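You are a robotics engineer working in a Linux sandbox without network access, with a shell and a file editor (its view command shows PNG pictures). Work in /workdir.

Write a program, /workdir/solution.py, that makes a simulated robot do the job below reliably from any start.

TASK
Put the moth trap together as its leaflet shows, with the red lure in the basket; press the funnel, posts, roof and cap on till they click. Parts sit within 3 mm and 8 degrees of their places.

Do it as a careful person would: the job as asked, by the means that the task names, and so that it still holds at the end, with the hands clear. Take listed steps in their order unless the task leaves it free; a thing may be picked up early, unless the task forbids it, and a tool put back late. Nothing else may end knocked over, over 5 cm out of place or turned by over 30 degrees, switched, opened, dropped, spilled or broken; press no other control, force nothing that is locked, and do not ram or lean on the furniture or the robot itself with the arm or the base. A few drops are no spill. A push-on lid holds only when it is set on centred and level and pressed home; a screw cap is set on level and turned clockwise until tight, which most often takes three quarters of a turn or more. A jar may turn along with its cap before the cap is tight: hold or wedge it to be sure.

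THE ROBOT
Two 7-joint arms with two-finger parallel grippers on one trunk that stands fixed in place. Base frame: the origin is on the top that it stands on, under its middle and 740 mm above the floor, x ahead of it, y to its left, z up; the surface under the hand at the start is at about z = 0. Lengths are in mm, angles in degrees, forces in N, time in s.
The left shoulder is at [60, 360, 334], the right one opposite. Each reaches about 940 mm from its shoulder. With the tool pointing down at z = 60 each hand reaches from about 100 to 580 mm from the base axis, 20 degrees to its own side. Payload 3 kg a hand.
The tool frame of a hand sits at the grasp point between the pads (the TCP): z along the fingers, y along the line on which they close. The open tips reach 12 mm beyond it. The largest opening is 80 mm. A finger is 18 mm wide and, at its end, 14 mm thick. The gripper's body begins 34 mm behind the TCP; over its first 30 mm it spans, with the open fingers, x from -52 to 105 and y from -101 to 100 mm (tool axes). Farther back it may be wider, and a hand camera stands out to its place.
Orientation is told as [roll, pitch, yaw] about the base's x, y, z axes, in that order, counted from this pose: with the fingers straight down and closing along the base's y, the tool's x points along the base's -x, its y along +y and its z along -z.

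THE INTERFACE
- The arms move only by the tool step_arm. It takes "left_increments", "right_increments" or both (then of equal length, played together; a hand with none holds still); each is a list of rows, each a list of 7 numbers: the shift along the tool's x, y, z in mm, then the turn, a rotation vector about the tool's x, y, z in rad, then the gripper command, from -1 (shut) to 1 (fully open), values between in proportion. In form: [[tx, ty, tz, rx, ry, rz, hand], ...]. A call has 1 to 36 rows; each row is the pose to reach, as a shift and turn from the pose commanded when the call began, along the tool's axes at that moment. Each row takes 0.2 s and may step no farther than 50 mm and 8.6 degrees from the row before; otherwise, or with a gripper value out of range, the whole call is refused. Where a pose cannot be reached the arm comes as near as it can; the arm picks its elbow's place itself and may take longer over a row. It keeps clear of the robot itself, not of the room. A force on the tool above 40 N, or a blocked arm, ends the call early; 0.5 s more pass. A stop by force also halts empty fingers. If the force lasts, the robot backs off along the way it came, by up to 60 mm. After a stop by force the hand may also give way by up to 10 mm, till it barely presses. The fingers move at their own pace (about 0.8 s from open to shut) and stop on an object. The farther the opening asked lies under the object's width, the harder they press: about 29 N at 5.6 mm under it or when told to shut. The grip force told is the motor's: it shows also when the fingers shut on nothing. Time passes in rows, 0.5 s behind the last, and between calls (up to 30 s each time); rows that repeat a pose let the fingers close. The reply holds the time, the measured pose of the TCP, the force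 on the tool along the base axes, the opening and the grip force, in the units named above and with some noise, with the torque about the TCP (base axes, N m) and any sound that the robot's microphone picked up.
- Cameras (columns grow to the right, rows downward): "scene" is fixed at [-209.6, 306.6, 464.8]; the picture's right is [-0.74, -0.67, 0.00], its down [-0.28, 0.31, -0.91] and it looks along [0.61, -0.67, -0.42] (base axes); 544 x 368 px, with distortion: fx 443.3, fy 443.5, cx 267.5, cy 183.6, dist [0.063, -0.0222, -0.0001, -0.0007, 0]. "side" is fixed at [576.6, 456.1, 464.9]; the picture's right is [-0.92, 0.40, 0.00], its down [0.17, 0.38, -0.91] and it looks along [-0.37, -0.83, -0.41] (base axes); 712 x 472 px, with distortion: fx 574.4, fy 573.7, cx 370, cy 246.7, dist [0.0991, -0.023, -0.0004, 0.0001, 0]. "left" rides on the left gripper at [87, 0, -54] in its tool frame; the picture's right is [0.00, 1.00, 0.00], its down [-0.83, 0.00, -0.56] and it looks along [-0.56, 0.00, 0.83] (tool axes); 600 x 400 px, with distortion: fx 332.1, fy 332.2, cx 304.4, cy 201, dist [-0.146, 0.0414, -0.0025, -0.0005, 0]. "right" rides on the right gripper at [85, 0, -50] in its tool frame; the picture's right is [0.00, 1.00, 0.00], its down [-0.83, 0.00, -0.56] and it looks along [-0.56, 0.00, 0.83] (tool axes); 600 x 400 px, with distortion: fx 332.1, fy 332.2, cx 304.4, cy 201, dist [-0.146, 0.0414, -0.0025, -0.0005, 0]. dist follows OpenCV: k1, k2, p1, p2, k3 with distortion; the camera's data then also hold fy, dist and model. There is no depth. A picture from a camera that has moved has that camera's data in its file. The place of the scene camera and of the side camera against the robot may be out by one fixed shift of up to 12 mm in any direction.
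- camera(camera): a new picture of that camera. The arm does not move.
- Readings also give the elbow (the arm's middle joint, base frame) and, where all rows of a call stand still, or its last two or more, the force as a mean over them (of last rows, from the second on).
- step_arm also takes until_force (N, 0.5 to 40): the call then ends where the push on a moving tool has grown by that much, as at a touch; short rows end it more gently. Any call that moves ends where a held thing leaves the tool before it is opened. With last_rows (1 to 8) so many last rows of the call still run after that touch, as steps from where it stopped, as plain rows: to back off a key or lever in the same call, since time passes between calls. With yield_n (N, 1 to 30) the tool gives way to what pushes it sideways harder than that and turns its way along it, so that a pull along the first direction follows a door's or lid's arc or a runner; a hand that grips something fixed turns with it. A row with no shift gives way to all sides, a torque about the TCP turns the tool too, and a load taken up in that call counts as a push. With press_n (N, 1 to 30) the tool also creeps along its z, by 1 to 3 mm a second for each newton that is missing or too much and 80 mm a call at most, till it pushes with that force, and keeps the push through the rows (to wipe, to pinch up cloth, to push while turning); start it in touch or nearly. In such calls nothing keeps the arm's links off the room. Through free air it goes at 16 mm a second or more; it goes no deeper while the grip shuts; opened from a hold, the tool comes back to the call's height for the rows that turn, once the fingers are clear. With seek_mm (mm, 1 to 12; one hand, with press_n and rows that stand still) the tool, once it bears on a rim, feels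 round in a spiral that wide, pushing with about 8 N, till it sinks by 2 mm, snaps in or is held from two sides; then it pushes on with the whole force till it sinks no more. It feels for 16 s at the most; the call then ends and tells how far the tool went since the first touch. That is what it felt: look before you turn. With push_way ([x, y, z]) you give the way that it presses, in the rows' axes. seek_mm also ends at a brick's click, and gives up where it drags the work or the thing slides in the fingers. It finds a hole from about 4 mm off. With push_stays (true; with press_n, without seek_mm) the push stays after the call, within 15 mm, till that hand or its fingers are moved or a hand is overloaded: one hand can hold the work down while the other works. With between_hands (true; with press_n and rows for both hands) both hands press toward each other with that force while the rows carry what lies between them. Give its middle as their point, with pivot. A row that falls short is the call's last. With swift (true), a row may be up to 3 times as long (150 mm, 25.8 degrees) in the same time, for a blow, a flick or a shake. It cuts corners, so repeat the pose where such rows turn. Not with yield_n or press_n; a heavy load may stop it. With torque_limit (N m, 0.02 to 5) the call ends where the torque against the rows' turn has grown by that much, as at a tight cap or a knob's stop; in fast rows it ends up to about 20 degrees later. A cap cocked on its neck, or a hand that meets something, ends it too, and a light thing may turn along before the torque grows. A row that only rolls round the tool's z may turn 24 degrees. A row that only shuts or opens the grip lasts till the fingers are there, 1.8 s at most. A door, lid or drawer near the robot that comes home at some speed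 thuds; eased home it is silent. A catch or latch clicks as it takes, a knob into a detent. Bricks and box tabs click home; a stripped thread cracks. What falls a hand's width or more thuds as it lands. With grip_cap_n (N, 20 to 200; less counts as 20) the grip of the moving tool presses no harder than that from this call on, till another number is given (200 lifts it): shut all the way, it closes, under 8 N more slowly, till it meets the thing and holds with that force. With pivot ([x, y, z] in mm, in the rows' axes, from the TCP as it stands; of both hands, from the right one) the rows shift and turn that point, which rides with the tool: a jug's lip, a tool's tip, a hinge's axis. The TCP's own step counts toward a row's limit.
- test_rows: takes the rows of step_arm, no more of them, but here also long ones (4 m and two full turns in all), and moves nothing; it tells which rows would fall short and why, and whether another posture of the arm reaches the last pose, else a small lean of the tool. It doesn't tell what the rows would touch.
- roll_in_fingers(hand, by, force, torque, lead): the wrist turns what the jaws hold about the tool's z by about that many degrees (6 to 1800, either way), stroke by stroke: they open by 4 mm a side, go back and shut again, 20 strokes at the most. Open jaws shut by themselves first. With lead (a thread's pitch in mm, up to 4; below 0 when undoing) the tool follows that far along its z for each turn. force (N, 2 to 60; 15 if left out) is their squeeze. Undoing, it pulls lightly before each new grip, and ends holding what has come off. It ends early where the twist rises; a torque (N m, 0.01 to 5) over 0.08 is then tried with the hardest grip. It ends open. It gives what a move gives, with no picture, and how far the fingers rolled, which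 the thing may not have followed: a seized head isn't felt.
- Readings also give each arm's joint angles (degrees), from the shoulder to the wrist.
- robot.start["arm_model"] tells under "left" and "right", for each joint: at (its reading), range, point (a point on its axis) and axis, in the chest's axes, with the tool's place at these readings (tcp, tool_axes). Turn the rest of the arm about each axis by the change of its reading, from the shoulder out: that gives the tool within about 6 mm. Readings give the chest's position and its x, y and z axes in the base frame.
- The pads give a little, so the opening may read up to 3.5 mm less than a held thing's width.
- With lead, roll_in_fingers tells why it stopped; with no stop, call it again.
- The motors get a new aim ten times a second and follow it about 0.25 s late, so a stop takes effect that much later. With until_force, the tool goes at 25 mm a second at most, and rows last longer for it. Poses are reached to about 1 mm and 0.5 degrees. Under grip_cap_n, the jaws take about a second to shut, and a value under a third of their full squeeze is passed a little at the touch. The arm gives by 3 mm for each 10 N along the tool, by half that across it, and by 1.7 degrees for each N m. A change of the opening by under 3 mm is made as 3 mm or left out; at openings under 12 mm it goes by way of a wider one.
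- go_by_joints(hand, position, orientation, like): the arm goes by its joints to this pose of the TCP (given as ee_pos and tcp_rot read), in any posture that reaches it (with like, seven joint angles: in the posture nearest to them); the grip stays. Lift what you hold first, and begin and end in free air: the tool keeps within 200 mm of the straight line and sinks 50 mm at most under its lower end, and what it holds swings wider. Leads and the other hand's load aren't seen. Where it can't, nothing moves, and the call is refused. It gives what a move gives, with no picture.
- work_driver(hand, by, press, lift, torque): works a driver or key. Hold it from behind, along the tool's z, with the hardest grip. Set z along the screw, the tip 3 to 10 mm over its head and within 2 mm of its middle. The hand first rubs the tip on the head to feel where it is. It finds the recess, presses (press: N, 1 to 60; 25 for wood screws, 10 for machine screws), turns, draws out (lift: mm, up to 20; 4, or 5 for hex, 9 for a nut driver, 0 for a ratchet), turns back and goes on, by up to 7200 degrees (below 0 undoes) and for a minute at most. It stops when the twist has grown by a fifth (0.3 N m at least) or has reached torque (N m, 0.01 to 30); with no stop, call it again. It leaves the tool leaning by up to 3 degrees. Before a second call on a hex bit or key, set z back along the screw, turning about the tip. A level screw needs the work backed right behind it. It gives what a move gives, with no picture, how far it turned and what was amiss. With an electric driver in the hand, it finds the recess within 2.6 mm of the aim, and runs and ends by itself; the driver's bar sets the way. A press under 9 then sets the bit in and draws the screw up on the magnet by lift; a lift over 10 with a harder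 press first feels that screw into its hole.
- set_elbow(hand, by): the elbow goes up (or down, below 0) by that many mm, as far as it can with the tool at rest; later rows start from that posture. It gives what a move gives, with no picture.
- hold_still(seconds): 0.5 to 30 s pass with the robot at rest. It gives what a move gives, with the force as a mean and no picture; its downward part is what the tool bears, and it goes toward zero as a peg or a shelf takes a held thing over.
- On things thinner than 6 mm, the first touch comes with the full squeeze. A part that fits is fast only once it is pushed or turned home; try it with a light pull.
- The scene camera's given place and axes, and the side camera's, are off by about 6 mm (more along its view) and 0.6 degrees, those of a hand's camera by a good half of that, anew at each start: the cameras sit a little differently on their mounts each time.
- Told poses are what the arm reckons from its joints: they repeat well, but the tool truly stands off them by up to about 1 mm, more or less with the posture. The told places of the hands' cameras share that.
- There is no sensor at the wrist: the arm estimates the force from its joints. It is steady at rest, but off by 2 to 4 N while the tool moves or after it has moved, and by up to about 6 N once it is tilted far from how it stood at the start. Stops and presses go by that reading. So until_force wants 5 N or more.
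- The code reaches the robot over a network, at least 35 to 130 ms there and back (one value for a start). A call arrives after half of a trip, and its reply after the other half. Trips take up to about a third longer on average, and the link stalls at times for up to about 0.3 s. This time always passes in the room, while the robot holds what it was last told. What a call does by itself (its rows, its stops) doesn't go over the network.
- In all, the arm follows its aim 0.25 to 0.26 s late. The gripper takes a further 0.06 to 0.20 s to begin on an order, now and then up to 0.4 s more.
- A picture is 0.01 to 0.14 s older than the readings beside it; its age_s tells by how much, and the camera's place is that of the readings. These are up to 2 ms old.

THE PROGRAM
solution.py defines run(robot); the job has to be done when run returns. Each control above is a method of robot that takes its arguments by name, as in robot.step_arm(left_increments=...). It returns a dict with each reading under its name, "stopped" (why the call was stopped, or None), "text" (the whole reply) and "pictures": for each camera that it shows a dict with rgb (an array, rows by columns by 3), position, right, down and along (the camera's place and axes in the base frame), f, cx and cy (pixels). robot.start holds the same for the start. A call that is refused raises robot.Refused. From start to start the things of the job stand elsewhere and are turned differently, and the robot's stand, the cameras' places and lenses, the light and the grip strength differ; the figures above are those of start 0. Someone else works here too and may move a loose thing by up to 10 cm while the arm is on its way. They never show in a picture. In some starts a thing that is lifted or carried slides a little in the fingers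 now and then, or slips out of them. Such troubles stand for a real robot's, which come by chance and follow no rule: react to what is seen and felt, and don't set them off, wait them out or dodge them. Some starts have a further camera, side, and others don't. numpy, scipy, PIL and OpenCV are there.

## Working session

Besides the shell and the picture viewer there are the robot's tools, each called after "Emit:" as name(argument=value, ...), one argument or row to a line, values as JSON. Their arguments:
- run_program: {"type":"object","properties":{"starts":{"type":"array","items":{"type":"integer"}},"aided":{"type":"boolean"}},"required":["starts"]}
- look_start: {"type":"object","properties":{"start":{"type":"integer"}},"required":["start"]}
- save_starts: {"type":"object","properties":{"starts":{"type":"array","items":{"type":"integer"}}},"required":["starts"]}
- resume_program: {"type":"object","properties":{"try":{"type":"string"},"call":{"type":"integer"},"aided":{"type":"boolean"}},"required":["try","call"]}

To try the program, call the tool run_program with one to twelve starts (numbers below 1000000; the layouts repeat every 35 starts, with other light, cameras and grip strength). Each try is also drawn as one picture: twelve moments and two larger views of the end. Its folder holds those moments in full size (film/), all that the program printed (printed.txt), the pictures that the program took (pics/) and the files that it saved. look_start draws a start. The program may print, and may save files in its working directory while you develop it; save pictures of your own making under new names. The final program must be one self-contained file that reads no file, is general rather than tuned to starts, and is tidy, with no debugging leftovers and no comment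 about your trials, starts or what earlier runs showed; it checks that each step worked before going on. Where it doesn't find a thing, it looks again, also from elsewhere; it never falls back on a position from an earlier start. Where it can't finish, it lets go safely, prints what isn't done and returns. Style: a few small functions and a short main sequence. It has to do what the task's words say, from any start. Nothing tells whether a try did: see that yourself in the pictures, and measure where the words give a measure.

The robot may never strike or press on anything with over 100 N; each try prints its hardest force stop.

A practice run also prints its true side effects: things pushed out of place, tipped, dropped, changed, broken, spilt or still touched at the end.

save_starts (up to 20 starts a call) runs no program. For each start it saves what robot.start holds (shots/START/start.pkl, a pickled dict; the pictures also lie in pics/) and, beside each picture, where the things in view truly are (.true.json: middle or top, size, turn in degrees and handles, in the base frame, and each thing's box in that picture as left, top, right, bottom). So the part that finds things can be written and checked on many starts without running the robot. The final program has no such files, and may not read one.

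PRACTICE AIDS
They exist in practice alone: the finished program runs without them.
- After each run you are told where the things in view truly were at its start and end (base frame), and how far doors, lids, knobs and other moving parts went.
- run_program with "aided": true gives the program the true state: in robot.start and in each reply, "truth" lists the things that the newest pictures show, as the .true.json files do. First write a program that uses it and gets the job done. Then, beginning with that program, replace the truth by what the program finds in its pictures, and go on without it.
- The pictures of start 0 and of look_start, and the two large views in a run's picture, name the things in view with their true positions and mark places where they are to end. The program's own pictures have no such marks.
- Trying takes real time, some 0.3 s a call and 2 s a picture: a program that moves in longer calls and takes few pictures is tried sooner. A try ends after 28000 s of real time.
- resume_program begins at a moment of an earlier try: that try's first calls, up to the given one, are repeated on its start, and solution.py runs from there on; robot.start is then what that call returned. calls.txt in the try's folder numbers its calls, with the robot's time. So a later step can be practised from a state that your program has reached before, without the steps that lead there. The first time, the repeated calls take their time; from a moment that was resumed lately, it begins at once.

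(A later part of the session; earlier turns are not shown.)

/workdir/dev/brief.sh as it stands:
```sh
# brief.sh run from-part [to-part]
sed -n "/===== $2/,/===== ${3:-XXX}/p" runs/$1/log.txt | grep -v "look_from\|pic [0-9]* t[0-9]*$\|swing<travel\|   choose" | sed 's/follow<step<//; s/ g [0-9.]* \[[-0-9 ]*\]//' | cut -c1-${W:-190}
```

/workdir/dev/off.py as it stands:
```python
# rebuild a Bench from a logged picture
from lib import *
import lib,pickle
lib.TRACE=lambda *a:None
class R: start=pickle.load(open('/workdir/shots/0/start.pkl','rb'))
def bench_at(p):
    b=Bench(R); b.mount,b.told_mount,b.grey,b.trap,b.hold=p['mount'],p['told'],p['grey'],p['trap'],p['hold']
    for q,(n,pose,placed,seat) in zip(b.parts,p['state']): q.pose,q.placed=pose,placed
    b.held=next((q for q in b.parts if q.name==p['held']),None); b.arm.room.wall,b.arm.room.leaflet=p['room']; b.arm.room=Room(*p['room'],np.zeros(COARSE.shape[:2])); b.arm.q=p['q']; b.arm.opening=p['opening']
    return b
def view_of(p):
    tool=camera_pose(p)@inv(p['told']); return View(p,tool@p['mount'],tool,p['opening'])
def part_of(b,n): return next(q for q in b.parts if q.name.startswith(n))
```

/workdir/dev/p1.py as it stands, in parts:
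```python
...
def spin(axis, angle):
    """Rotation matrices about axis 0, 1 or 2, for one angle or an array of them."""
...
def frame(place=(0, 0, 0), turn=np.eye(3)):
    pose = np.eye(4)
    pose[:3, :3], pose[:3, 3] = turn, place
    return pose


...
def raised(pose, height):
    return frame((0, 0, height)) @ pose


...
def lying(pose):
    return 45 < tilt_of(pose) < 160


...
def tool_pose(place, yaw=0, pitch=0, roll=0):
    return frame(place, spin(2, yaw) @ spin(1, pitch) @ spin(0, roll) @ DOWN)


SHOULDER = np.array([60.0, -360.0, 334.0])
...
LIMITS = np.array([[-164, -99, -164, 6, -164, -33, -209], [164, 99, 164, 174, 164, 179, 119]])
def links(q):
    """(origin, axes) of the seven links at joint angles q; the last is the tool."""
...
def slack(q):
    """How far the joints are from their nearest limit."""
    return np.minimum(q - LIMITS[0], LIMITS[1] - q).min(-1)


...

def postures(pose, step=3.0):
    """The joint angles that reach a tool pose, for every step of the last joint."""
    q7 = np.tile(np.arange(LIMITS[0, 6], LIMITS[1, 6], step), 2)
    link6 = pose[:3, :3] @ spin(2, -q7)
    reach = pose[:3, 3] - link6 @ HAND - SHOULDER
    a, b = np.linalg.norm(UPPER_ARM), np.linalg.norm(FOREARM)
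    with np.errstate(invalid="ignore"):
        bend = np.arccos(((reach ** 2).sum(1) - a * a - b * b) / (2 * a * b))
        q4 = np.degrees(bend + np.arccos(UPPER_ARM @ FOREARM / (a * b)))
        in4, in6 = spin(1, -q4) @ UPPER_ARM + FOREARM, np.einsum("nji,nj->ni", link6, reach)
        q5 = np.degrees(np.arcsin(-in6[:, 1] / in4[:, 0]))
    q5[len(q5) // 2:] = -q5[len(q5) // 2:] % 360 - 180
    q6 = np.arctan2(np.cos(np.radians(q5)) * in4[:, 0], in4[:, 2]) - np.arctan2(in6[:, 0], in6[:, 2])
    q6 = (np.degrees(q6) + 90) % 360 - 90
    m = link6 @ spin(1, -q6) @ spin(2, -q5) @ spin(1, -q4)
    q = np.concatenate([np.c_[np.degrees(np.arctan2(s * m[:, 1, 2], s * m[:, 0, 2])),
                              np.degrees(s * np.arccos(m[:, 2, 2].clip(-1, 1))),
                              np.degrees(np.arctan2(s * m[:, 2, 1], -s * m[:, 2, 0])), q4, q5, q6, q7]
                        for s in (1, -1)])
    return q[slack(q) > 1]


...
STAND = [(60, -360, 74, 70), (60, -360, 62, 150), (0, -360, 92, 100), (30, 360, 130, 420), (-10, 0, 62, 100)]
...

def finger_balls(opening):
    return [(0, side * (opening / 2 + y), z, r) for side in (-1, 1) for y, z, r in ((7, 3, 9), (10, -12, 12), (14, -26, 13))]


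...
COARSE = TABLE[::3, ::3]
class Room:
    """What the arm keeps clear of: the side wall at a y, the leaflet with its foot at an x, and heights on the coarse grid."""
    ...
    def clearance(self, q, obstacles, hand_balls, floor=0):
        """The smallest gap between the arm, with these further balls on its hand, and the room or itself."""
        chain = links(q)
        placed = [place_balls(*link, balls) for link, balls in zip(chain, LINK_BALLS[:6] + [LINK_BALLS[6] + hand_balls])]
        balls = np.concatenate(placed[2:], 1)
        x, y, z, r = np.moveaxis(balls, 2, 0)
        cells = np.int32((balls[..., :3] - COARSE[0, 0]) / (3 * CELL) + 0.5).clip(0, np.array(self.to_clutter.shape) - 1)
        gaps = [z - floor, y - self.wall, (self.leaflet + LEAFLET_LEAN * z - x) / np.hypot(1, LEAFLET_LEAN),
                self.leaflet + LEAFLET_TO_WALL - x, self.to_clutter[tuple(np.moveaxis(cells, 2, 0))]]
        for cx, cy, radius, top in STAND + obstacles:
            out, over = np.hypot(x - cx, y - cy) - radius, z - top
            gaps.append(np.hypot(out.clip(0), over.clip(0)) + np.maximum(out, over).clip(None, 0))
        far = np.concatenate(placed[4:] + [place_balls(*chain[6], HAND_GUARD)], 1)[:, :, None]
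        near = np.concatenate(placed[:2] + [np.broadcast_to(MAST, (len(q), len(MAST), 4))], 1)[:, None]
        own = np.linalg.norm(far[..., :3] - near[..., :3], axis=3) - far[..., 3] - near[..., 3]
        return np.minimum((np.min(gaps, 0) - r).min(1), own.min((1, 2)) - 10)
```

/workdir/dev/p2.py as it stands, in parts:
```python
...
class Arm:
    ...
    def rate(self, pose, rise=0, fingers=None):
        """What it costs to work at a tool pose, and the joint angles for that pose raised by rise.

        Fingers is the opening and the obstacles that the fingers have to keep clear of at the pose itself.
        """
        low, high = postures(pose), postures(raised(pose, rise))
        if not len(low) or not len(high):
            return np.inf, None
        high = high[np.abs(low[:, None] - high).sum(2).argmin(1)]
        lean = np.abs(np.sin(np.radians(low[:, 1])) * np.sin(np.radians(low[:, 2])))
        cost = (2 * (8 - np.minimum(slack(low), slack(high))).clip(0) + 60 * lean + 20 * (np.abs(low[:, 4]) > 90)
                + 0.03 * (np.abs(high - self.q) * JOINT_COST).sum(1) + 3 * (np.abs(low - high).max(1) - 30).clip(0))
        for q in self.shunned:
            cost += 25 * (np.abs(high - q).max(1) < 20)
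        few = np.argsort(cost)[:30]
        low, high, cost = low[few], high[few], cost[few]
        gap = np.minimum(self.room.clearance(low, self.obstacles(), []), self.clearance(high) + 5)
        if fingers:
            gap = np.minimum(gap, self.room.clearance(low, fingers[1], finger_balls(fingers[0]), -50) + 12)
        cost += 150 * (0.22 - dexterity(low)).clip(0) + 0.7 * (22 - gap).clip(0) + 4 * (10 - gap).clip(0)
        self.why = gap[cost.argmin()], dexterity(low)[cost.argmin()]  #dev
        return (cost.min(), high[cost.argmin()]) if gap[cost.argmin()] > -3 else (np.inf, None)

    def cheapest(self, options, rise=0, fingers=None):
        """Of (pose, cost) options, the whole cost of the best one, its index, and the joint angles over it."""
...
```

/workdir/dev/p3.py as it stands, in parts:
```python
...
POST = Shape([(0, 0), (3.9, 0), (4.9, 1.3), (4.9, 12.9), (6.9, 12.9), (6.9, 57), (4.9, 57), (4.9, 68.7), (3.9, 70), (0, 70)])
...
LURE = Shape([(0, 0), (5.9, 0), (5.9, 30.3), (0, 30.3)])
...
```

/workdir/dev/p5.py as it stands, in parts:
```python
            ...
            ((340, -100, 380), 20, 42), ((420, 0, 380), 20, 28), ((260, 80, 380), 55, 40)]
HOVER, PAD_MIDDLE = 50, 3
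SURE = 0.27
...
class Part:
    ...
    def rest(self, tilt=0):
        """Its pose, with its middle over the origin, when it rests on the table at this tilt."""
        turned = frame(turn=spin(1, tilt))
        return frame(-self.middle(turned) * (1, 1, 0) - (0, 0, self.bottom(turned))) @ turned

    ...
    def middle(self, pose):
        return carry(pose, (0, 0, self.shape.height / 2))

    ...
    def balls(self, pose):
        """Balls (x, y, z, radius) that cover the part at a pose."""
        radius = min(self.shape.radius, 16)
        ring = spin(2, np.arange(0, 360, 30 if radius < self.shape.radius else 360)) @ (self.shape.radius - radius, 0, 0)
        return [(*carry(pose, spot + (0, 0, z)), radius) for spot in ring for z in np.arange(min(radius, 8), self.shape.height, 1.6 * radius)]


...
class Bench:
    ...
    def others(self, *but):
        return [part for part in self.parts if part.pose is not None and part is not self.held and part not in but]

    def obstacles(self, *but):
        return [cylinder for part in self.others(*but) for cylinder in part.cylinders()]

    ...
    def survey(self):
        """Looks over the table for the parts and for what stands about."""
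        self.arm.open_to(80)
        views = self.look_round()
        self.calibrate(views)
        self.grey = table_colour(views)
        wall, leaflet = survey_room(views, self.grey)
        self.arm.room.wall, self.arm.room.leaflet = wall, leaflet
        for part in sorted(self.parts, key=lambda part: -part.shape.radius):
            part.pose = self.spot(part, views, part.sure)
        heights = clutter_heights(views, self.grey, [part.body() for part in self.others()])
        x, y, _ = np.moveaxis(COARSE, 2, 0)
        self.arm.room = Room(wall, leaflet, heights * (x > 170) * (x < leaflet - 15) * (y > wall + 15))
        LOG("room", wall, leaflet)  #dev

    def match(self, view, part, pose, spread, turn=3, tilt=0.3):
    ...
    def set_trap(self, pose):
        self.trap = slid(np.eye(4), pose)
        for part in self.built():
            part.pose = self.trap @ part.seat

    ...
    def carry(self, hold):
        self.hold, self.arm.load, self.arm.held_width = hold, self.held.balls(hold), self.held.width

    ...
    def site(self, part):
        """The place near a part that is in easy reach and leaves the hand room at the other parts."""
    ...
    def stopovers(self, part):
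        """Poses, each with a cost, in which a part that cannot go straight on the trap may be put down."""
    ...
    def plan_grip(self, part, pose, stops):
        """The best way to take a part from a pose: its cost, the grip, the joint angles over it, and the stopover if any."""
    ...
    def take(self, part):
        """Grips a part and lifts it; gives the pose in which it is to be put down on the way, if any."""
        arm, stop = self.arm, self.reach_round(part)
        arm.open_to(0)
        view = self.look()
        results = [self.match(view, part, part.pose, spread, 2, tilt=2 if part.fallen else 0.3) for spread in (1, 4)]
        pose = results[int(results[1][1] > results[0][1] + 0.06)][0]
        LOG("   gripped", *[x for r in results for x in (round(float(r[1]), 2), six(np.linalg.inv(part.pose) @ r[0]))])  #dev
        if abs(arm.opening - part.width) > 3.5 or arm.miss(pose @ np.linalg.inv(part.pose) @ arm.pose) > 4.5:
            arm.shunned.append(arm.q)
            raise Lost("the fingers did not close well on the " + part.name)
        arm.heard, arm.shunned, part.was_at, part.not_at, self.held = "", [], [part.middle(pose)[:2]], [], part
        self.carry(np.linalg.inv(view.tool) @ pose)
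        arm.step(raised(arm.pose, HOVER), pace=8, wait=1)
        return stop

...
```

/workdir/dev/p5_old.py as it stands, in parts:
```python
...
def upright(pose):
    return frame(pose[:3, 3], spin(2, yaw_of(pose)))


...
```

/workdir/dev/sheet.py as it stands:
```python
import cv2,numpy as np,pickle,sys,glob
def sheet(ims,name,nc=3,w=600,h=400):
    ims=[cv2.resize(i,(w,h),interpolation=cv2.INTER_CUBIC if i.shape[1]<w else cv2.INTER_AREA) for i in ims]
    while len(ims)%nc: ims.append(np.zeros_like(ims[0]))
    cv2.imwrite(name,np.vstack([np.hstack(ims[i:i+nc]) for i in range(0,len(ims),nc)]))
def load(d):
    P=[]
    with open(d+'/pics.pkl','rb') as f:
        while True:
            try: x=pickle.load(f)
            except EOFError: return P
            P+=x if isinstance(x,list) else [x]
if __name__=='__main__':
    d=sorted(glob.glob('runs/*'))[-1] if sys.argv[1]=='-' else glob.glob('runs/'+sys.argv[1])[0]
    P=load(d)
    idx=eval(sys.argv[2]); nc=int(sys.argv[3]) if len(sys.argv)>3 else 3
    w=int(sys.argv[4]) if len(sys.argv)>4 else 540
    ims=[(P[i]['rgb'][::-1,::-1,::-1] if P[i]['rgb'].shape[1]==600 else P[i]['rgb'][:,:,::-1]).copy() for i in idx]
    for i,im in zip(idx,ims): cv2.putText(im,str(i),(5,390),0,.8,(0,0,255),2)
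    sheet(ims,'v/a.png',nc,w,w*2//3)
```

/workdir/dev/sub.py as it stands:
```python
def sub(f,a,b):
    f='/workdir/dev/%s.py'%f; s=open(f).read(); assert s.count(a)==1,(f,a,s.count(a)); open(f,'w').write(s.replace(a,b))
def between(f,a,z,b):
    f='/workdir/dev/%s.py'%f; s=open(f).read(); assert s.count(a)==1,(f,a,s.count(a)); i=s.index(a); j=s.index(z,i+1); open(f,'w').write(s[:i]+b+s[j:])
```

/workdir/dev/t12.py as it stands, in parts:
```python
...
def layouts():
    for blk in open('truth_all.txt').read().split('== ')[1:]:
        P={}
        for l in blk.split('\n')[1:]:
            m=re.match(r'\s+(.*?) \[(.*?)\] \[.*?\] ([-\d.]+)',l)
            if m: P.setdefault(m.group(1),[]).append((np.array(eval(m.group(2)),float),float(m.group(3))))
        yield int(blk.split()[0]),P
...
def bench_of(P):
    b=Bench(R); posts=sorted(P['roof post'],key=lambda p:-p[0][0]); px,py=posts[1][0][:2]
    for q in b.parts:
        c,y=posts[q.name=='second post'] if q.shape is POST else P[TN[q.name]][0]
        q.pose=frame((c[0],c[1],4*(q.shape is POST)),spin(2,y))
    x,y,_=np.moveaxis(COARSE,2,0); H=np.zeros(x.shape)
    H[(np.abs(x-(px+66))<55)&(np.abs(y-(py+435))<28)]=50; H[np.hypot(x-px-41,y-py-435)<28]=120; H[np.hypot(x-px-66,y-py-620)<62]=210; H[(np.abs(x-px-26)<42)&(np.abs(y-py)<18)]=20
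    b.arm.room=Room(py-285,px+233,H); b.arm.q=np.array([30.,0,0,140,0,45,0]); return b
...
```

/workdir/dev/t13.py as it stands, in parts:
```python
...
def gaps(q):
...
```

```bash
cd /workdir/dev; python3 - <<'E'
from sub import *
sub('p1','''def finger_balls(opening):''','''def gaps_to(cylinders, balls):
    """How far balls (x, y, z, radius) are from the nearest of these upright cylinders (x, y, radius, top)."""
    (x, y, z, r), (cx, cy, radius, top) = np.moveaxis(np.array(balls)[..., None], -2, 0), np.transpose(STAND + cylinders)
    out, over = np.hypot(x - cx, y - cy) - radius, z - top
    return (np.hypot(out.clip(0), over.clip(0)) + np.maximum(out, over).clip(None, 0) - r).min(-1)


def finger_balls(opening):''')
sub('p1','''        for cx, cy, radius, top in STAND + obstacles:
            out, over = np.hypot(x - cx, y - cy) - radius, z - top
            gaps.append(np.hypot(out.clip(0), over.clip(0)) + np.maximum(out, over).clip(None, 0))
''','')
sub('p1','''        return np.minimum((np.min(gaps, 0) - r).min(1), own.min((1, 2)) - 10)''','''        return np.minimum(np.minimum(np.min(gaps, 0) - r, gaps_to(obstacles, balls)).min(1), own.min((1, 2)) - 10)''')
sub('p2','''        low, high = postures(pose), postures(raised(pose, rise))
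''','''        if fingers and gaps_to(fingers[1], [(*carry(pose, ball[:3]), ball[3]) for ball in finger_balls(fingers[0])]).min() < -2:
            return np.inf, None
        low, high = postures(pose), postures(raised(pose, rise))
''')
sub('p5','''        x, y, _ = np.moveaxis(COARSE, 2, 0)
        self.arm.room = Room''','''        x, y, _ = np.moveaxis(COARSE, 2, 0)
        to_holder = np.min([np.hypot(x - part.pose[0, 3], y - part.pose[1, 3]) for part in self.others() if part.shape is POST] or np.inf, 0)
        heights = np.where(to_holder < 70, HOLDER_HEIGHT * (to_holder < 18), heights)
        self.arm.room = Room''')
sub('p5','HOVER, PAD_MIDDLE = 50, 3','HOVER, PAD_MIDDLE, HOLDER_HEIGHT = 50, 3, 20')
E
cat > t23.py <<'E'
# offline: random lying parts, is there a grip?
from t12 import *
rng=np.random.default_rng(int(sys.argv[1])); L=list(layouts())
for it in range(int(sys.argv[2])):
    n,P=L[rng.integers(35)]; b=bench_of(P); bk=b.parts[0]; bk.pose=b.site(bk); bk.placed=True
    x,y,_=np.moveaxis(COARSE,2,0); th=np.min([np.hypot(x-q.pose[0,3],y-q.pose[1,3]) for q in b.parts if q.shape is POST],0); r=b.arm.room
    b.arm.room=Room(r.wall,r.leaflet,np.where(th<70,20*(th<18),r.heights)); holder=[(*q.pose[:2,3],17,20) for q in b.parts if q.shape is POST]
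    k=rng.choice([2,3,5,6,7]); part=b.parts[k]
    for q in b.parts[1:k]: q.placed=True
    b.set_trap(bk.pose@frame(turn=spin(2,rng.uniform(0,360))))
    tilt=rng.choice([t for t in part.tilts if t]); o=part.pose[:2,3].copy(); obs=b.obstacles(part)+holder
    while True:
        c=o+rng.uniform(0,.8)*(b.trap[:2,3]-o)+rng.normal(size=2)*30; pose=frame((*c,0),spin(2,rng.uniform(0,360)))@part.rest(tilt)
        if gaps_to(obs,part.balls(pose)).min()>0 and c[0]<r.leaflet-25: break
    if tilt==90:
        way=np.cross(pose[:3,2],(0,0,1))*rng.choice([-1,1])
        for _ in range(int(rng.uniform(0,40))):
            nxt=frame(2*way)@pose
            if gaps_to(obs,part.balls(nxt)).min()<0 or nxt[0,3]>r.leaflet-15 or nxt[1,3]<r.wall+15: break
            pose=nxt
    part.pose,part.fallen=pose,True; b.arm.opening=part.opening; t0=time.time()
    poses,stops=[pose],b.stopovers(part)
    if lying(pose) and part.shape in (POST,LURE): poses.append(pose@frame((0,0,part.shape.height),spin(1,180)))
    c,g,q,stop=min((b.plan_grip(part,p,stops) for p in poses),key=lambda p:p[0]); m=part.middle(pose)
    extra=''
    if g is None and hasattr(b,'plan_shove'): extra='shove %.0f'%b.arm.cheapest([o[:2] for o in b.plan_shove(part)],HOVER,(0,b.obstacles()))[0]
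    print(n,part.name,tilt,m[:2].round(),'r %.0f'%np.linalg.norm(m[:2]-SHOULDER[:2]),'trap %.0f'%np.linalg.norm(m[:2]-b.trap[:2,3]),'leaf %.0f'%(r.leaflet-m[0]),'gap %.0f'%gaps_to(obs,part.balls(pose)).min(),'=>','%.0f'%c,'stop'*(stop is not None),extra,'%.0fs'%(time.time()-t0),flush=True)
E
cd ..; (python3 dev/t23.py 1 40 > v/l1.txt 2>&1 &  python3 dev/t23.py 2 40 > v/l2.txt 2>&1; wait); cat v/l1.txt v/l2.txt
```

```text
16 basket 82 [ 304. -165.] r 313 trap 122 leaf 217 gap 38 => inf   1s
5 cap 122 [ 308. -123.] r 343 trap 89 leaf 213 gap 6 => inf   0s
13 basket 180 [ 448. -114.] r 460 trap 142 leaf 73 gap 59 => 316 stop  3s
9 basket 180 [ 280. -270.] r 237 trap 106 leaf 241 gap 22 => 241 stop  2s
12 first post 90 [ 339. -211.] r 316 trap 100 leaf 182 gap 0 => inf   1s
28 red lure 90 [ 250. -187.] r 257 trap 170 leaf 271 gap 88 => 27   2s
29 cap 122 [ 415. -258.] r 369 trap 120 leaf 106 gap 39 => 239 stop  1s
9 cap 90 [ 316. -363.] r 256 trap 193 leaf 205 gap 55 => 68   1s
16 red lure 90 [ 354. -307.] r 299 trap 170 leaf 167 gap 17 => 43   3s
2 red lure 90 [ 301. -348.] r 242 trap 173 leaf 170 gap 26 => 117 stop  4s
28 first post 90 [ 409. -355.] r 350 trap 212 leaf 112 gap 47 => 30   2s
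0 red lure 90 [ 435. -305.] r 379 trap 155 leaf 86 gap 35 => 41   2s
11 cap 90 [ 411. -170.] r 399 trap 319 leaf 110 gap 71 => 31   1s
26 red lure 90 [ 343. -324.] r 285 trap 76 leaf 178 gap 1 => inf   1s
24 red lure 90 [ 446. -301.] r 390 trap 262 leaf 75 gap 94 => 64   4s
9 red lure 90 [ 347. -346.] r 287 trap 178 leaf 174 gap 82 => 24   2s
3 basket 82 [ 400. -356.] r 340 trap 170 leaf 121 gap 39 => 33   1s
4 red lure 90 [ 493. -270.] r 443 trap 257 leaf 28 gap 124 => 126 stop  2s
3 cap 180 [ 355. -134.] r 372 trap 87 leaf 166 gap 3 => 278 stop  1s
34 red lure 90 [ 316. -256.] r 276 trap 98 leaf 155 gap 18 => 117   1s
6 basket 180 [231. -61.] r 345 trap 200 leaf 290 gap 117 => 151 stop  3s
9 second post 90 [ 261. -337.] r 202 trap 176 leaf 260 gap 54 => 135 stop  1s
16 second post 90 [ 361. -136.] r 376 trap 67 leaf 160 gap 1 => inf   1s
21 second post 90 [ 249. -202.] r 246 trap 95 leaf 272 gap 18 => 281 stop  1s
23 basket 180 [ 322. -111.] r 362 trap 169 leaf 199 gap 62 => 298 stop  3s
25 red lure 90 [ 328. -222.] r 302 trap 104 leaf 193 gap 27 => 60   1s
22 cap 180 [ 253. -309.] r 200 trap 166 leaf 268 gap 36 => 253 stop  3s
0 first post 90 [ 343. -335.] r 284 trap 106 leaf 178 gap 1 => 190 stop  1s
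22 first post 90 [ 427. -173.] r 412 trap 178 leaf 94 gap 86 => 57   2s
20 second post 90 [ 310. -323.] r 253 trap 93 leaf 211 gap 27 => 136 stop  1s
23 cap 90 [ 285. -201.] r 275 trap 248 leaf 236 gap 15 => 50   1s
16 second post 90 [ 377. -200.] r 355 trap 68 leaf 144 gap 1 => 175 stop  1s
26 red lure 90 [ 327. -205.] r 309 trap 194 leaf 194 gap 15 => 27   3s
12 basket 82 [ 398. -191.] r 378 trap 129 leaf 123 gap 32 => 29   1s
18 second post 90 [ 322. -256.] r 282 trap 161 leaf 199 gap 12 => 52   1s
10 cap 90 [ 362. -300.] r 308 trap 171 leaf 159 gap 20 => 63   1s
15 red lure 90 [ 399. -201.] r 374 trap 79 leaf 122 gap 1 => inf   1s
33 basket 180 [ 279. -160.] r 296 trap 129 leaf 242 gap 45 => 280 stop  3s
22 first post 90 [ 451. -240.] r 409 trap 116 leaf 70 gap 27 => 74   1s
10 red lure 90 [303. -45.] r 397 trap 136 leaf 218 gap 53 => 25   2s
29 second post 90 [ 289. -296.] r 238 trap 135 leaf 232 gap 2 => 141   1s
14 cap 180 [ 378. -216.] r 349 trap 206 leaf 143 gap 60 => 233 stop  3s
24 cap 180 [ 327. -349.] r 268 trap 248 leaf 194 gap 67 => 231 stop  3s
11 basket 180 [ 309. -217.] r 287 trap 313 leaf 212 gap 6 => 160 stop  3s
7 basket 82 [ 360. -245.] r 321 trap 174 leaf 111 gap 24 => 53   2s
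21 basket 180 [ 363. -158.] r 365 trap 86 leaf 158 gap 2 => 206 stop  1s
27 basket 180 [ 258. -208.] r 250 trap 212 leaf 263 gap 19 => 140 stop  3s
14 first post 90 [ 410. -315.] r 352 trap 109 leaf 111 gap 18 => 97   1s
30 red lure 90 [ 442. -238.] r 401 trap 296 leaf 79 gap 80 => 31   3s
0 basket 82 [ 385. -166.] r 379 trap 275 leaf 136 gap 62 => 44   3s
8 second post 90 [ 269. -226.] r 248 trap 125 leaf 252 gap 1 => 130   1s
5 red lure 90 [ 246. -251.] r 216 trap 196 leaf 275 gap 79 => 34   2s
23 second post 90 [ 327. -101.] r 372 trap 161 leaf 194 gap 1 => 160 stop  1s
23 cap 180 [ 261. -138.] r 299 trap 184 leaf 260 gap 82 => 240 stop  2s
3 second post 90 [ 294. -259.] r 255 trap 147 leaf 227 gap 1 => 61   1s
19 basket 82 [ 255. -208.] r 247 trap 212 leaf 266 gap 9 => 40   1s
22 basket 180 [ 291. -214.] r 273 trap 184 leaf 230 gap 4 => 138 stop  3s
6 first post 90 [ 389. -268.] r 342 trap 127 leaf 132 gap 1 => 46   1s
21 second post 90 [ 266. -237.] r 240 trap 123 leaf 255 gap 0 => 196 stop  1s
25 red lure 90 [ 320. -230.] r 291 trap 112 leaf 201 gap 29 => 90   2s
6 basket 82 [ 313. -140.] r 335 trap 101 leaf 208 gap 9 => 340 stop  1s
17 second post 90 [ 230. -143.] r 275 trap 65 leaf 241 gap 0 => inf   1s
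18 second post 90 [ 250. -248.] r 220 trap 155 leaf 271 gap 13 => 181 stop  1s
21 second post 90 [ 315. -214.] r 294 trap 102 leaf 206 gap 0 => 58   1s
28 red lure 90 [ 314. -146.] r 332 trap 100 leaf 207 gap 26 => inf   1s
5 cap 90 [ 360. -181.] r 349 trap 166 leaf 161 gap 86 => 96 stop  2s
25 cap 90 [ 221. -304.] r 171 trap 222 leaf 300 gap 45 => 65   1s
1 red lure 90 [ 422. -315.] r 365 trap 155 leaf 49 gap 72 => inf   1s
19 second post 90 [ 256. -216.] r 244 trap 220 leaf 265 gap 2 => 40   1s
3 first post 90 [ 457. -309.] r 401 trap 125 leaf 64 gap 40 => 69   1s
7 second post 90 [ 251. -220.] r 237 trap 104 leaf 220 gap 1 => 81   1s
25 red lure 90 [ 368. -274.] r 320 trap 76 leaf 153 gap 1 => inf   1s
27 first post 90 [ 409. -255.] r 364 trap 114 leaf 112 gap 24 => 33   1s
1 first post 90 [ 349. -244.] r 312 trap 77 leaf 122 gap 1 => 84   1s
20 first post 90 [ 431. -273.] r 381 trap 93 leaf 90 gap 2 => 87   1s
23 cap 180 [ 270. -140.] r 304 trap 187 leaf 251 gap 79 => 256 stop  2s
7 second post 90 [ 136. -191.] r 185 trap 131 leaf 335 gap 64 => 62   1s
34 first post 90 [ 269. -193.] r 267 trap 119 leaf 202 gap 27 => 160 stop  1s
21 cap 122 [ 248. -224.] r 233 trap 115 leaf 273 gap 18 => 357 stop  1s
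32 red lure 90 [ 233. -195.] r 239 trap 199 leaf 238 gap 1 => 199 stop  1s
```

```bash
cd /workdir; grep -h "gripped" runs/01[567]_*/log.txt | python3 -c "
import sys,re,numpy as np
for l in sys.stdin:
    v=[float(x) for x in re.findall(r'-?\d+\.?\d*',l)]
    if len(v)==14 and v[7]-v[0]>0.03: print(l.rstrip())
"; grep -c gripped runs/01[567]_*/log.txt | awk -F: '{s+=$2}END{print s}'; W=170 sh dev/brief.sh 017_start141 "red lure" cap | grep -v "spot\|open_to\|rise" | head -70
```

```text
   gripped 0.27 [-0.5 -0.4 -0.3  0.  -0.2 -0. ] 0.34 [ 6.4 -0.1  0.2 -0.  -0.1 -0.4]
   gripped 0.0 [ 0.  0.  0.  0.  0. -0.] 0.73 [ 0.5 -0.4 -0.1  0.   0.1  1.4]
   gripped 0.57 [-1.1  1.4  0.6 -0.1 -0.1 -0.6] 0.64 [-2.9  4.4  0.1 -0.1  0.1  0.2]
   gripped 0.59 [-0.7  1.7  0.5 -0.6 -1.3  0.3] 0.67 [-1.6  3.1  0.7 -4.5 -3.3  1. ]
183
===== red lure
   plan 16.0 [  0.6  -1.1  31.6  25.1 -14.5 117.9] [ -15.    2.   16.  161.   34.   36. -155.] False
   close red lure 0.78 [-0.1  1.6  0.   0.   0.   0. ]
   282.6 close_in [ 368.2 -324.8   50.4] [  0.  -24.1 124.4] F [-0.6 -0.5  1.3] o 32.9
   close red lure 0.71 [0.5 0.5 0.  0.  0.  0.1]
   284.7 close_in [ 368.5 -323.3   31.9] [  0.  -24.1 124.4] F [-0.9 -2.   2.2] o 32.9
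   gripped 0.57 [-1.1  1.4  0.6 -0.1 -0.1 -0.6] 0.64 [-2.9  4.4  0.1 -0.1  0.1  0.2]
   plan 13.0 [  0.6  -1.1  31.6  25.1 -14.5 117.9] [  31.    2.  -29.  162.   40.   36. -155.] False
   examine [(0, 0.78), (0, 0.78), (90, 0.51)] lean 0 0.78
   close red lure 0.78 [0.2 0.1 0.  0.  0.  1.8]
   297.6 close_in [ 368.9 -323.2   49.9] [ -0.2 -23.8 121.3] F [-2.1 -1.2 -0.1] o 32.5
   close red lure 0.72 [-0.2 -0.1  0.   0.   0.   0. ]
   299.5 close_in [ 367.9 -323.7   32.1] [  0.  -24.3 121.8] F [-2.3 -1.9  1.3] o 32.5
   gripped 0.59 [-0.7  1.7  0.5 -0.6 -1.3  0.3] 0.67 [-1.6  3.1  0.7 -4.5 -3.3  1. ]
   plan 16.0 [  1.1  -0.6  31.6   6.3  23.4 -29.6] [  9.   4.  -6. 158.  22.  40.  16.] False
   examine [(0, 0.75), (0, 0.75), (90, 0.32)] lean 1 0.76
   close red lure 0.75 [-0.2 -0.6  0.   0.   0.   0.2]
   316.1 close_in [ 369.  -323.3   50. ] [ -0.1  23.9 -33.2] F [-1.5 -0.2  1.1] o 33.6
   close red lure 0.74 [0.2 0.1 0.  0.  0.  0.1]
   318.2 close_in [ 368.8 -323.4   31.9] [ -0.1  23.9 -33.2] F [-0.8 -0.2  2.2] o 33.6
   gripped 0.71 [ 0.1 -0.2 -0.2 -0.9 -0.1  0.6] 0.71 [ 0.1 -0.2 -0.2 -0.9 -0.1  0.5]
   321.6 take [ 368.8 -323.6   82. ] [  0.3  24.2 -33.1] F [-0.6 -1.1 -0.1] o 10.5
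DROP red lure [  2.   24.4 109.3]
   323.6 dropping<mount_part<persist [ 371.1 -299.1  191. ] [  0.3  23.9 -33.1] F [-2.2 -1.8 -1. ] o 24.5
   325.1 dropping [ 371.1 -299.1  191.1] [  0.3  24.  -33.1] F [-2.2 -1.8 -0.9] o 24.5
   plan 14.0 [  0.9  -0.9  31.6   9.4  22.7 -44.3] [  4.   3.  -1. 160.  31.  38.  22.] False
   examine [(0, 0.79), (0, 0.79), (90, 0.33)] lean 1 0.8
   close red lure 0.79 [ 0.3  0.3  0.   0.   0.  -2.2]
   336.5 close_in [ 369.9 -316.5   50.1] [ -0.4  24.  -49.1] F [-1.  -1.  -0.1] o 32.5
   close red lure 0.77 [-0.6  0.3  0.   0.   0.  -0.1]
   338.6 close_in [ 370.5 -316.9   32.6] [ -0.3  23.9 -49.6] F [-1.6 -1.6  1.9] o 32.5
   gripped 0.74 [ 1.2 -0.2 -0.   0.4 -1.2 -1.5] 0.74 [ 1.3 -0.3 -0.2  0.5 -1.2 -1.2]
   342.1 take [ 369.8 -316.7   81.9] [  0.2  24.  -49.3] F [-2.9 -1.5 -0.5] o 10.5
     pic 73 t391 HELD red lure d=[ 0.4  1.  -1.2] tilt 1/0
   held 0.74 [-0.   0.1  0.1  0.2  0.1  0. ] 0.75 [ 0.   0.1  0.2  0.4  0.3 -0. ]
   trap 0.42 [-0.4  1.1 -0.2  0.1  0.2  0.7]
   346.5 insert [ 381.9 -168.7  228.8] [ -1.   24.1 -90.7] F [-2.  -1.1  1.3] o 10.5
   347.4 insert [ 380.5 -167.9  217.8] [ -0.7  24.5 -90. ] F [-1.3 -0.9 -0.4] o 10.5
     pic 74 t394 HELD red lure d=[ 0.4  1.1 -1.1] tilt 1/0
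   held 0.72 [ 0.  -0.   0.   0.1  0.1  0. ] 0.73 [0.1 0.  0.1 0.1 0.4 0.1]
   trap 0.4 [-0.7  0.1 -0.4  0.1  0.2 -0.5]
   348.7 insert [ 382.4 -168.8  211.9] [ -1.1  24.1 -90.7] F [-1.  -0.1  0.5] o 10.5
     pic 75 t395 HELD red lure d=[ 0.2  0.1 -1.1] tilt 0/0
   held 0.72 [-0.   0.   0.   0.   0.1  0. ] 0.72 [ 0.   0.1  0.1  0.1  0.3 -0. ]
   trap 0.41 [-0.5  0.2 -0.   0.1  0.3  0.1]
   off [-0.1  0.4 -0.2  0.3 -0.1  0. ]
   351.6 insert [ 381.6 -168.2  192.6] [ -0.7  24.5 -90.5] F [-1.8 -1.1  0.7] o 10.5
   foot 161.41781935811105 tight 137
     pic 76 t400 red lure d=[  0.5   0.5 -23. ] tilt 0/0
   trap 0.43 [-0.5  0.2 -0.3  0.1  0.2  0.2]
   seated 0.98 [ 0.  0.  0. -0. -0.  0.]
===== cap
```

```bash
cd /workdir/dev; python3 - <<'E'
from sub import *
sub('p5','results[1][1] > results[0][1] + 0.06','results[1][1] > 1.2 * results[0][1]')
E
cd ..; grep -h -B4 -A1 "force on the tool\|above 40\|stopped" runs/01[567]_*/log.txt | grep -v "pic " | cut -c1-260 | head -60; echo; for r in runs/01[67]_*; do sed -n '/===== funnel/,/===== first/p' $r/log.txt | grep "press_on_top" | grep -i "snap\|click" | sed 's/follow<step<//' | cut -c1-200; done
```

```text
   trap 0.46 [-0.1  0.1  0.6  0.  -0.  -0. ]
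   off [-0.4  0.1 -0.1  0.5  0.2 -0. ]
   231.1 follow<step<insert [ 440.4 -315.8  212.6] [  0.6  49.5 -34.4] F [ 1.4 -0.8  2.3] o 21.2 g 35.7 [-15   8  10 129  21  88  20] TOUCH
   foot 166.1084107526852 tight 161
   240.1 follow<step<press [ 439.  -312.   204.6] [  0.7  48.  -34.7] F [ 0.2 -2.4  2.3] o 21.2 g 36.0 [-14   8  10 130  22  85  21] the right tool went since the first touch: [-1.7, 3.8, -8.0] stopped in row 11 (right hand): it sank and bears again, or is hel
   sought 158.15780982449317
--
   trap 0.54 [ 0.1  0.2  0.4  0.  -0.1 -0.2]
   off [-0.6 -0.3 -0.4 -0.   0.2 -0.4]
   155.8 follow<step<insert [ 252.1 -138.8  153.4] [ 0.6 35.6  2. ] F [ 1.1 -0.6 -1.8] o 13.1 g 40.1 [ 33  -7   5 156  24  63  19] TOUCH
   foot 100.36308486822212 tight 90.5
   159.1 follow<step<press [ 251.5 -138.2  144.1] [ 0.  35.9  1.7] F [ 0.4 -0.3  0.3] o 13.1 g 40.1 [ 33  -5   6 156  24  62  19] the right tool went since the first touch: [-0.6, 0.4, -9.3] stopped in row 11 (right hand): it sank and bears again, or is held f
   sought 91.06321766182415
--
   553.5 swing<travel<look_round [ 400.  -400.3  380.1] [ 0.1 40.2  0. ] F [-1.7 -0.5 -1.6] o 44.3 g 0.1 [ -8 -11   3 123  -3 108  -5]
   spot basket [(0.27, 518, -42, 43, 180), (0.25, 542, 202, 12, 82), (0.25, 454, 191, 12, 82), (0.24, 526, -76, 43, 180), (0.24, 526, 169, 43, 180)]
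   568.6 swing<travel<look_round [ 495.7 -360.2  352.9] [-0.1 55.2 -0.1] F [ 0.  -2.7  0.1] o 44.3 g 0.1 [ -5  16   5  96  -1 123   1] the right wrist leant on something, up to 34 N hardest press of base, trunk or arm so far: 33 N stopped (right hand): the arm
   choose 3 gap, dex [24.0, 0.55] [ -8. -11.   3. 123.  -3. 108.  -5.]
--
   315.5 swing<travel<look_round [ 439.9 -259.6  310.1] [ 0.3 64.8  0.2] F [ 0.4  0.  -0.8] o 32.5 g 0.1 [  6  16   4 106  10 122  10]
   316.7 swing<travel<look_round [ 475.7 -288.7  338.7] [ 9.8 59.6  5.1] F [-0.7  0.2 -1.7] o 32.5 g 0.1 [  2  17   2 100  10 123   6]
   318.0 swing<travel<look_round [ 507.4 -357.6  349.5] [ 0.3 55.4  0.1] F [-0.8  1.1  0.1] o 32.5 g 0.0 [ -3  19   4  93   0 124   1] the right wrist leant on something, up to 32 N stopped (right hand): the arm was blocked (hand on something outside); the com
   choose 3 gap, dex [126.0, 0.55] [ -8. -11.   3. 123.  -3. 108.  -5.]
--
   trap 0.58 [ 0.4  0.2  0.4  0.1 -0.3  0.1]
   off [-0.2  0.   0.3  0.3  0.1  0.5]
   154.0 follow<step<insert [ 347.1 -377.5  153. ] [-0.1 23.7 45. ] F [-1.7 -1.5 -0.5] o 12.8 g 36.3 [  3 -15   1 164 -20  51 -26] TOUCH
   foot 99.69209867825498 tight 90.5
   157.1 follow<step<press [ 346.6 -377.   143.2] [ 0.4 24.1 45.2] F [-2.  -0.7  0.1] o 12.8 g 36.2 [  2 -13   1 164 -20  50 -26] the right tool went since the first touch: [-0.4, 0.2, -9.4] stopped in row 11 (right hand): it sank and bears again, or is held f
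   sought 89.89992716115742
--
   302.2 follow<step<close_in [ 407.  -227.7   16.5] [   0.1  -12.  -137.4] F [ 0.3  3.1 -1.6] o 52.4 g 0.1 [  24   20   -3  151  -10   20 -192]
   303.4 follow<step<open_to [ 407.  -227.9   16.4] [   0.3  -12.3 -137.5] F [ 0.7  3.5 -1.3] o 30.0 g 35.7 [  24   20   -3  151  -10   21 -191]
   gripped 0.45 [-0.1 -0.3 -0.1 -0.3  0.2 -0.1] 0.45 [-0.1 -0.4 -0.1 -0.4  0.3 -0.1]
   305.6 follow<step<take [ 407.9 -227.7   66. ] [   0.3  -12.3 -137.5] F [-1.4 -0.5 -2.1] o 0.0 g 26.9 [  23   10   -2  153   -9   28 -192] stopped in row 8 (right hand): the held thing left the tool; the commanded pose is now the measured one
   306.8 follow<step<open_to [ 407.9 -227.7   65.9] [   0.3  -12.3 -137.5] F [-1.3 -0.4 -1.9] o 51.6 g 0.0 [  23   10   -2  153   -9   28 -192]
--
   111.5 follow<step<close_in [ 239.3 -347.5   55.6] [-0.1 60.3 76.8] F [-0.4 -0.9 -1.4] o 35.8 g 0.1 [ 38  15  -3 163 -41  61  -2]
   112.7 follow<step<open_to [ 239.4 -347.5   55.6] [-0.1 60.3 76.8] F [-0.4 -0.9 -1.3] o 12.8 g 39.1 [ 38  15  -3 163 -41  61  -2]
   gripped 0.42 [-0.   0.   0.6  0.   0.  -0.4] 0.42 [-0.1  0.1  0.6  0.1  0.1 -0.6]
   114.8 follow<step<take [ 238.8 -347.7  105.3] [ 0.  60.2 76.9] F [-0.2 -0.9 -3. ] o 0.0 g 30.7 [ 38   2  -2 167 -37  68  -7] stopped in row 8 (right hand): the held thing left the tool; the commanded pose is now the measured one
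   116.0 follow<step<open_to [ 238.8 -347.7  105.2] [ 0.  60.3 76.9] F [-0.2 -0.9 -2.9] o 36.0 g 0.1 [ 38   2  -2 167 -37  68  -7]
--
   trap 0.69 [ 0.1 -0.2  0.7 -0.1  0.1  0. ]
   off [-0.7  0.   0.2  0.1  0.1 -0.3]
   141.6 follow<step<insert [ 299.2 -484.6  152.3] [-0.3 60.4 65.2] F [-0.1 -0.6 -2.4] o 12.8 g 39.3 [ -2  -5   5 164 -54  71 -20] TOUCH
   foot 100.86350088579391 tight 90.5
   144.7 follow<step<press [ 298.8 -484.   142.3] [-0.2 60.6 64.7] F [-1.  -0.9 -1. ] o 12.8 g 39.6 [ -2  -2   5 163 -54  70 -18] the right tool went since the first touch: [-0.6, 0.3, -9.7] stopped in row 11 (right hand): it sank and bears again, or is held f
   sought 90.87451517887365
--
   trap 0.58 [ 0.  -0.1 -0.  -0.1  0.   0.1]
   off [ 0.1 -0.3  0.1 -0.   0.3 -0.1]
   153.7 follow<step<insert [ 329.3 -196.4  153.2] [ -0.2  48.5 116.9] F [-0.4 -0.7 -4.3] o 13.0 g 39.9 [ 55  -5  -3 158 -50  63 -27] TOUCH
   foot 100.35118091429962 tight 90.5
   161.6 follow<step<press [ 326.6 -194.3  142.4] [ -0.4  48.6 116.7] F [-0.2  0.6 -1.3] o 13.0 g 39.3 [ 54  -3  -2 158 -50  62 -25] the right tool went since the first touch: [-2.7, 1.7, -1.0] heard: snap stopped in row 11 (right hand): it sank and bears agai
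   sought 89.55645023476964
--
   seated 0.64 [-0.7  0.3  1.1 -0.2  0.  -0. ]
    94.8 follow<step<press_on_top [ 369.7 -170.1  110.3] [-0.1  0.  31. ] F [-1.4 -0.2  0.2] o 80.1 g 0.0 [-29  -4  64 163  11  20  -7]
    96.5 follow<step<press_on_top [ 369.1 -169.8  102.4] [ 0.  0. 31.] F [-0.8  0.3  4.4] o 80.1 g 0.2 [-32  -1  65 163   3  18  -1] TOUCH
```

```bash
cd /workdir; for r in runs/01[567]_*; do sed -n '/===== funnel/,/===== first/p' $r/log.txt | grep "press_on_top" | grep -i "snap\|click\|force on" | sed 's/follow<step<//;s/press_on_top//;s/heard: //' | cut -c1-210 | sed "s/^/${r: -3}/"; done; sed -n '/===== funnel/,/===== first/p' runs/017_start141/log.txt | grep "press_on_top"| sed 's/follow<step<//' | cut -c1-300
```

```text
    94.8 press_on_top [ 369.7 -170.1  110.3] [-0.1  0.  31. ] F [-1.4 -0.2  0.2] o 80.1 g 0.0 [-29  -4  64 163  11  20  -7]
    96.5 press_on_top [ 369.1 -169.8  102.4] [ 0.  0. 31.] F [-0.8  0.3  4.4] o 80.1 g 0.2 [-32  -1  65 163   3  18  -1] TOUCH
```

```bash
cd /workdir; for r in runs/01[567]_*; do sed -n '/===== funnel/,/===== first/p' $r/log.txt | grep -i "snap\|click\|force on" | sed 's/follow<step<//;s/press_on_top//;s/heard: //; s/ o [0-9.]* g [0-9.]*//' | cut -c1-170 | sed "s/^/${r: -3}/"; done; sed -n '/===== funnel/,/===== first/p' runs/017_start141/log.txt | tail -14| sed 's/follow<step<//' | cut -c1-400
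```

```text
124   110.1 press [ 439.9 -316.   101.2] [ 0.1  0.1 59.1] F [-7.4 -2.6 27.1] [ 16   2 -10 159   1  18 -53] snap
125   111.0 press [ 415.7 -340.6  101.5] [  0.    0.  -91.2] F [-1.5  0.  19.2] [-19  -1  22 164   1  17  94] snap
126    99.7 press [ 291.7 -114.4  101.7] [   0.     0.2 -178.7] F [-3.4 -1.7 20. ] [  49   -3   -2  167   -1   16 -134] snap
127   100.7 press [ 425.9 -151.   101.5] [ 0.   0.  76.5] F [-6.3 -4.1 26.8] [ 27   7   3 152  -1  21 -46] snap
128   123.1 press [ 360.6 -405.6  101.6] [  0.    0.2 135.3] F [-2.  -2.2 13.2] [  15   -9  -28  173  -16   15 -133] snap
129   109.1 press [ 270.6 -106.3  101.7] [ 0.  -0.1 29.6] F [-3.5 -5.3 27.3] [ 52  -4  -2 169  -1  16  21] snap
130    96.5 press [ 433.6 -214.8  101.6] [ 0.  -0.4  2.3] F [-2.6 -3.3 19.5] [ 18   4   3 156  -1  19  20] snap
131    98.2 press [ 369.7 -395.5  101.7] [-0.1 -0.2 47.1] F [ 0.4  0.2 12.1] [ -6  -7  -1 172   0  15 -54] snap
132   105.6 press [ 397.2 -377.5  101.5] [ 0.  -0.1 -0.1] F [-5.4  3.3 26.4] [ -1  -3  -2 167   0  16  -3] snap
133    97.0 press [ 404.  -115.2  100.9] [ 0.  -0.2 15.3] F [-5.1 -4.6 22. ] [ 10   8  23 152  -9  21  26] snap
134    99.9 press [ 389.7 -368.   101.6] [  0.    0.  -16.1] F [-3.7 -1.6 11.6] [ -4  -4   2 169   1  16  14] snap
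135    96.9 press [192.5 -87.5 101.6] [  0.   0. 161.] F [-2.6 -3.3 13.8] [  43   -9   26  173   15   15 -107] snap
136    97.7 press [ 343.  -495.3  101.8] [ 0.   0.  18.9] F [-1.7  0.7 11.9] [-24  -7  -2 171  -1  15 -44] snap
138    92.4 press [ 397.6 -105.7  101.5] [ 0.  -0.2 44.3] F [-4.6 -1.3 19.5] [ 27   7  10 152  -3  21  -5] snap
139    96.1 press [ 371.3 -177.4  101.6] [  0.    0.1 176.3] F [-4.3 -2.8 21.9] [  20    0   10  163    0   17 -146] snap
140    99.0 press [ 361.5 -439.4  101.7] [-0.1 -0.1 16.4] F [-1.6  2.2 12.4] [-15  -7   0 172   0  15 -31] snap
141    99.0 press [ 370.  -168.9  101.5] [ 0.   0.1 31.1] F [-1.2 -1.3  4.8] [-33   0  65 163   0  18   1] snap stopped in row 10 (right hand): the force on the tool passed 
142   103.5 press [ 387.3 -375.3  101.6] [ -0.1   0.1 118.2] F [-6.1 -2.5 27. ] [   3   -5   -6  169   -2   16 -120] snap
143    94.9 press [ 433.2 -160.   101.2] [  0.   -0.2 120.5] F [-3.9 -3.  20.4] [ 32   7  -3 152   2  21 -94] snap
144   100.5 press [ 290.2 -116.   101.5] [  0.    0.2 178.6] F [-4.6 -4.3 19.6] [  50   -4   -3  168   -1   16 -131] snap
145    71.6 press [252.6 -54.5 101.4] [-0.1  0.1 61.7] F [-0.5  0.9 -0.1] [114  -1 -56 163  -2  17  -2] snap stopped in row 3 (right hand): the force on the tool passed its 
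146    98.3 press [ 414.9 -124.   100.7] [ 0.  -0.3 26.7] F [-1.1 -5.3 19.4] [ 27   8   6 152  -2  21   9] snap
147    98.0 press [ 242.7 -114.7  101.5] [  0.    0.  162.6] F [-1.  -1.6 12.7] [  53   -8    1  173    0   15 -110] snap
    87.3 rise [ 408.2 -145.   156.3] [  0.5  36.1 100.7] F [ 1.1 -1.8 -0.3] o 39.9 g 0.0 [ 45   6  -2 141 -35  60 -33]
     pic 19 t123
   seated 0.66 [ 0.8 -0.1  1.1 -0.4 -0.5  0.1]
    88.8 open_to [ 408.3 -144.9  156.2] [  0.5  36.1 100.7] F [ 1.  -1.9 -0.4] o 80.1 g 0.1 [ 45   6  -2 140 -35  60 -33]
   choose 26 gap, dex [32.9, 0.09] [-21. -17.  58. 161.  29.  31. -20.]
    90.5 swing<travel<approach [ 360.7 -122.7  165. ] [ 1.3 12.3 68.7] F [-0.2  0.1  0.2] o 80.1 g 0.1 [ 13  -6  27 151  -3  46 -27]
    92.1 swing<travel<approach [ 370.2 -169.6  150.8] [ 0.   0.  30.8] F [-0.7  0.3  0.9] o 80.1 g 0.1 [-18 -16  56 162  27  31 -18]
     pic 20 t127
   seated 0.64 [-0.7  0.3  1.1 -0.2  0.  -0. ]
    94.8 press_on_top [ 369.7 -170.1  110.3] [-0.1  0.  31. ] F [-1.4 -0.2  0.2] o 80.1 g 0.0 [-29  -4  64 163  11  20  -7]
    96.5 press_on_top [ 369.1 -169.8  102.4] [ 0.  0. 31.] F [-0.8  0.3  4.4] o 80.1 g 0.2 [-32  -1  65 163   3  18  -1] TOUCH
    99.0 press [ 370.  -168.9  101.5] [ 0.   0.1 31.1] F [-1.2 -1.3  4.8] o 80.1 g 0.1 [-33   0  65 163   0  18   1] heard: snap stopped in row 10 (right hand): the force on the tool passed its limit at 40 N (the readings are from after the stop); the commanded pose is now the m
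   100.7 rise [ 369.6 -169.5  150.8] [-0.1  0.  31. ] F [-1.9  0.  -0.4] o 80.1 g 0.1 [-20 -17  58 162  29  31 -20]
===== first post
```

```bash
cd /workdir/dev; python3 - <<'E'
from sub import *
sub('p1','''def postures(pose, step=3.0):
    """The joint angles that reach a tool pose, for every step of the last joint."""
    q7 = np.tile(np.arange(LIMITS[0, 6], LIMITS[1, 6], step), 2)
''','''def elbow_lean(q):
    return np.sin(np.radians(q[:, 1])) * np.sin(np.radians(q[:, 2]))


def postures(pose, step=3.0):
    """The joint angles that reach a tool pose: for every step of the last joint, and with the elbow upright."""
    q = solve_joints(pose, np.arange(LIMITS[0, 6], LIMITS[1, 6], step))
    lean = elbow_lean(q[:len(q) // 2])
    at = np.flatnonzero(lean[:-1] * lean[1:] < 0)
    q = np.r_[q, solve_joints(pose, q[at, 6] + step * lean[at] / (lean[at] - lean[at + 1]))]
    return q[slack(q) > 1]


def solve_joints(pose, q7):
    """The four sets of joint angles, or NaN, that reach a tool pose for each angle of the last joint."""
    q7 = np.tile(q7, 2)
''')
sub('p1','''    q = np.concatenate([np.c_[np.degrees(np.arctan2(s * m[:, 1, 2], s * m[:, 0, 2])),
                              np.degrees(s * np.arccos(m[:, 2, 2].clip(-1, 1))),
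                              np.degrees(np.arctan2(s * m[:, 2, 1], -s * m[:, 2, 0])), q4, q5, q6, q7]
                        for s in (1, -1)])
    return q[slack(q) > 1]
''','''    return np.concatenate([np.c_[np.degrees(np.arctan2(s * m[:, 1, 2], s * m[:, 0, 2])),
                                 np.degrees(s * np.arccos(m[:, 2, 2].clip(-1, 1))),
                                 np.degrees(np.arctan2(s * m[:, 2, 1], -s * m[:, 2, 0])), q4, q5, q6, q7]
                           for s in (1, -1)])
''')
sub('p2','''        lean = np.abs(np.sin(np.radians(low[:, 1])) * np.sin(np.radians(low[:, 2])))
        cost = (2 * (8 - np.minimum(slack(low), slack(high))).clip(0) + 60 * lean + 20''','''        cost = (2 * (8 - np.minimum(slack(low), slack(high))).clip(0) + 60 * np.abs(elbow_lean(low)) + 20''')
E
cat > t24.py <<'E'
from off import *
import lib
for run,i in (('017_start141',19),('017_start145',None)):
    P=load('/workdir/runs/'+run)
    if i is None: i=[k for k,p in enumerate(P) if 'height_over' in p['tag']][0]
    p=P[i]; b=bench_at(p); part=b.parts[1]; part.placed=True; b.set_trap(part.pose); b.arm.opening=80
    goals=[tool_pose((0,0,29.9+12),yaw+s) for yaw in (0,180) for s in (-30,0,30)]
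    t0=time.time(); r=b.arm.cheapest([(b.trap@part.seat@g,0) for g in goals],HOVER); print(r,b.arm.best_why,time.time()-t0)
    T=b.trap@part.seat@goals[r[1]]; print(frame(*links(r[2])[-1])-raised(T,50))
E
python3 t24.py
```

```text
(np.float64(3.397769451804048), 2, array([ 31.55, -10.41,  -0.  , 162.83,  -0.  ,  27.57, -29.45])) (np.float64(32.900000000007225), np.float64(0.21642029391509665)) 0.02800774574279785
[[-0.  0.  0.  0.]
 [ 0. -0.  0.  0.]
 [-0. -0.  0.  0.]
 [ 0.  0.  0.  0.]]
(np.float64(3.961511483778997), 5, array([ 57.79, -10.9 ,   0.  , 163.37,   0.  ,  27.53,  -3.66])) (np.float64(32.90000000000302), np.float64(0.21464000833953398)) 0.026644229888916016
[[-0.  0.  0.  0.]
 [ 0.  0.  0.  0.]
 [-0. -0.  0.  0.]
 [ 0.  0.  0.  0.]]
```

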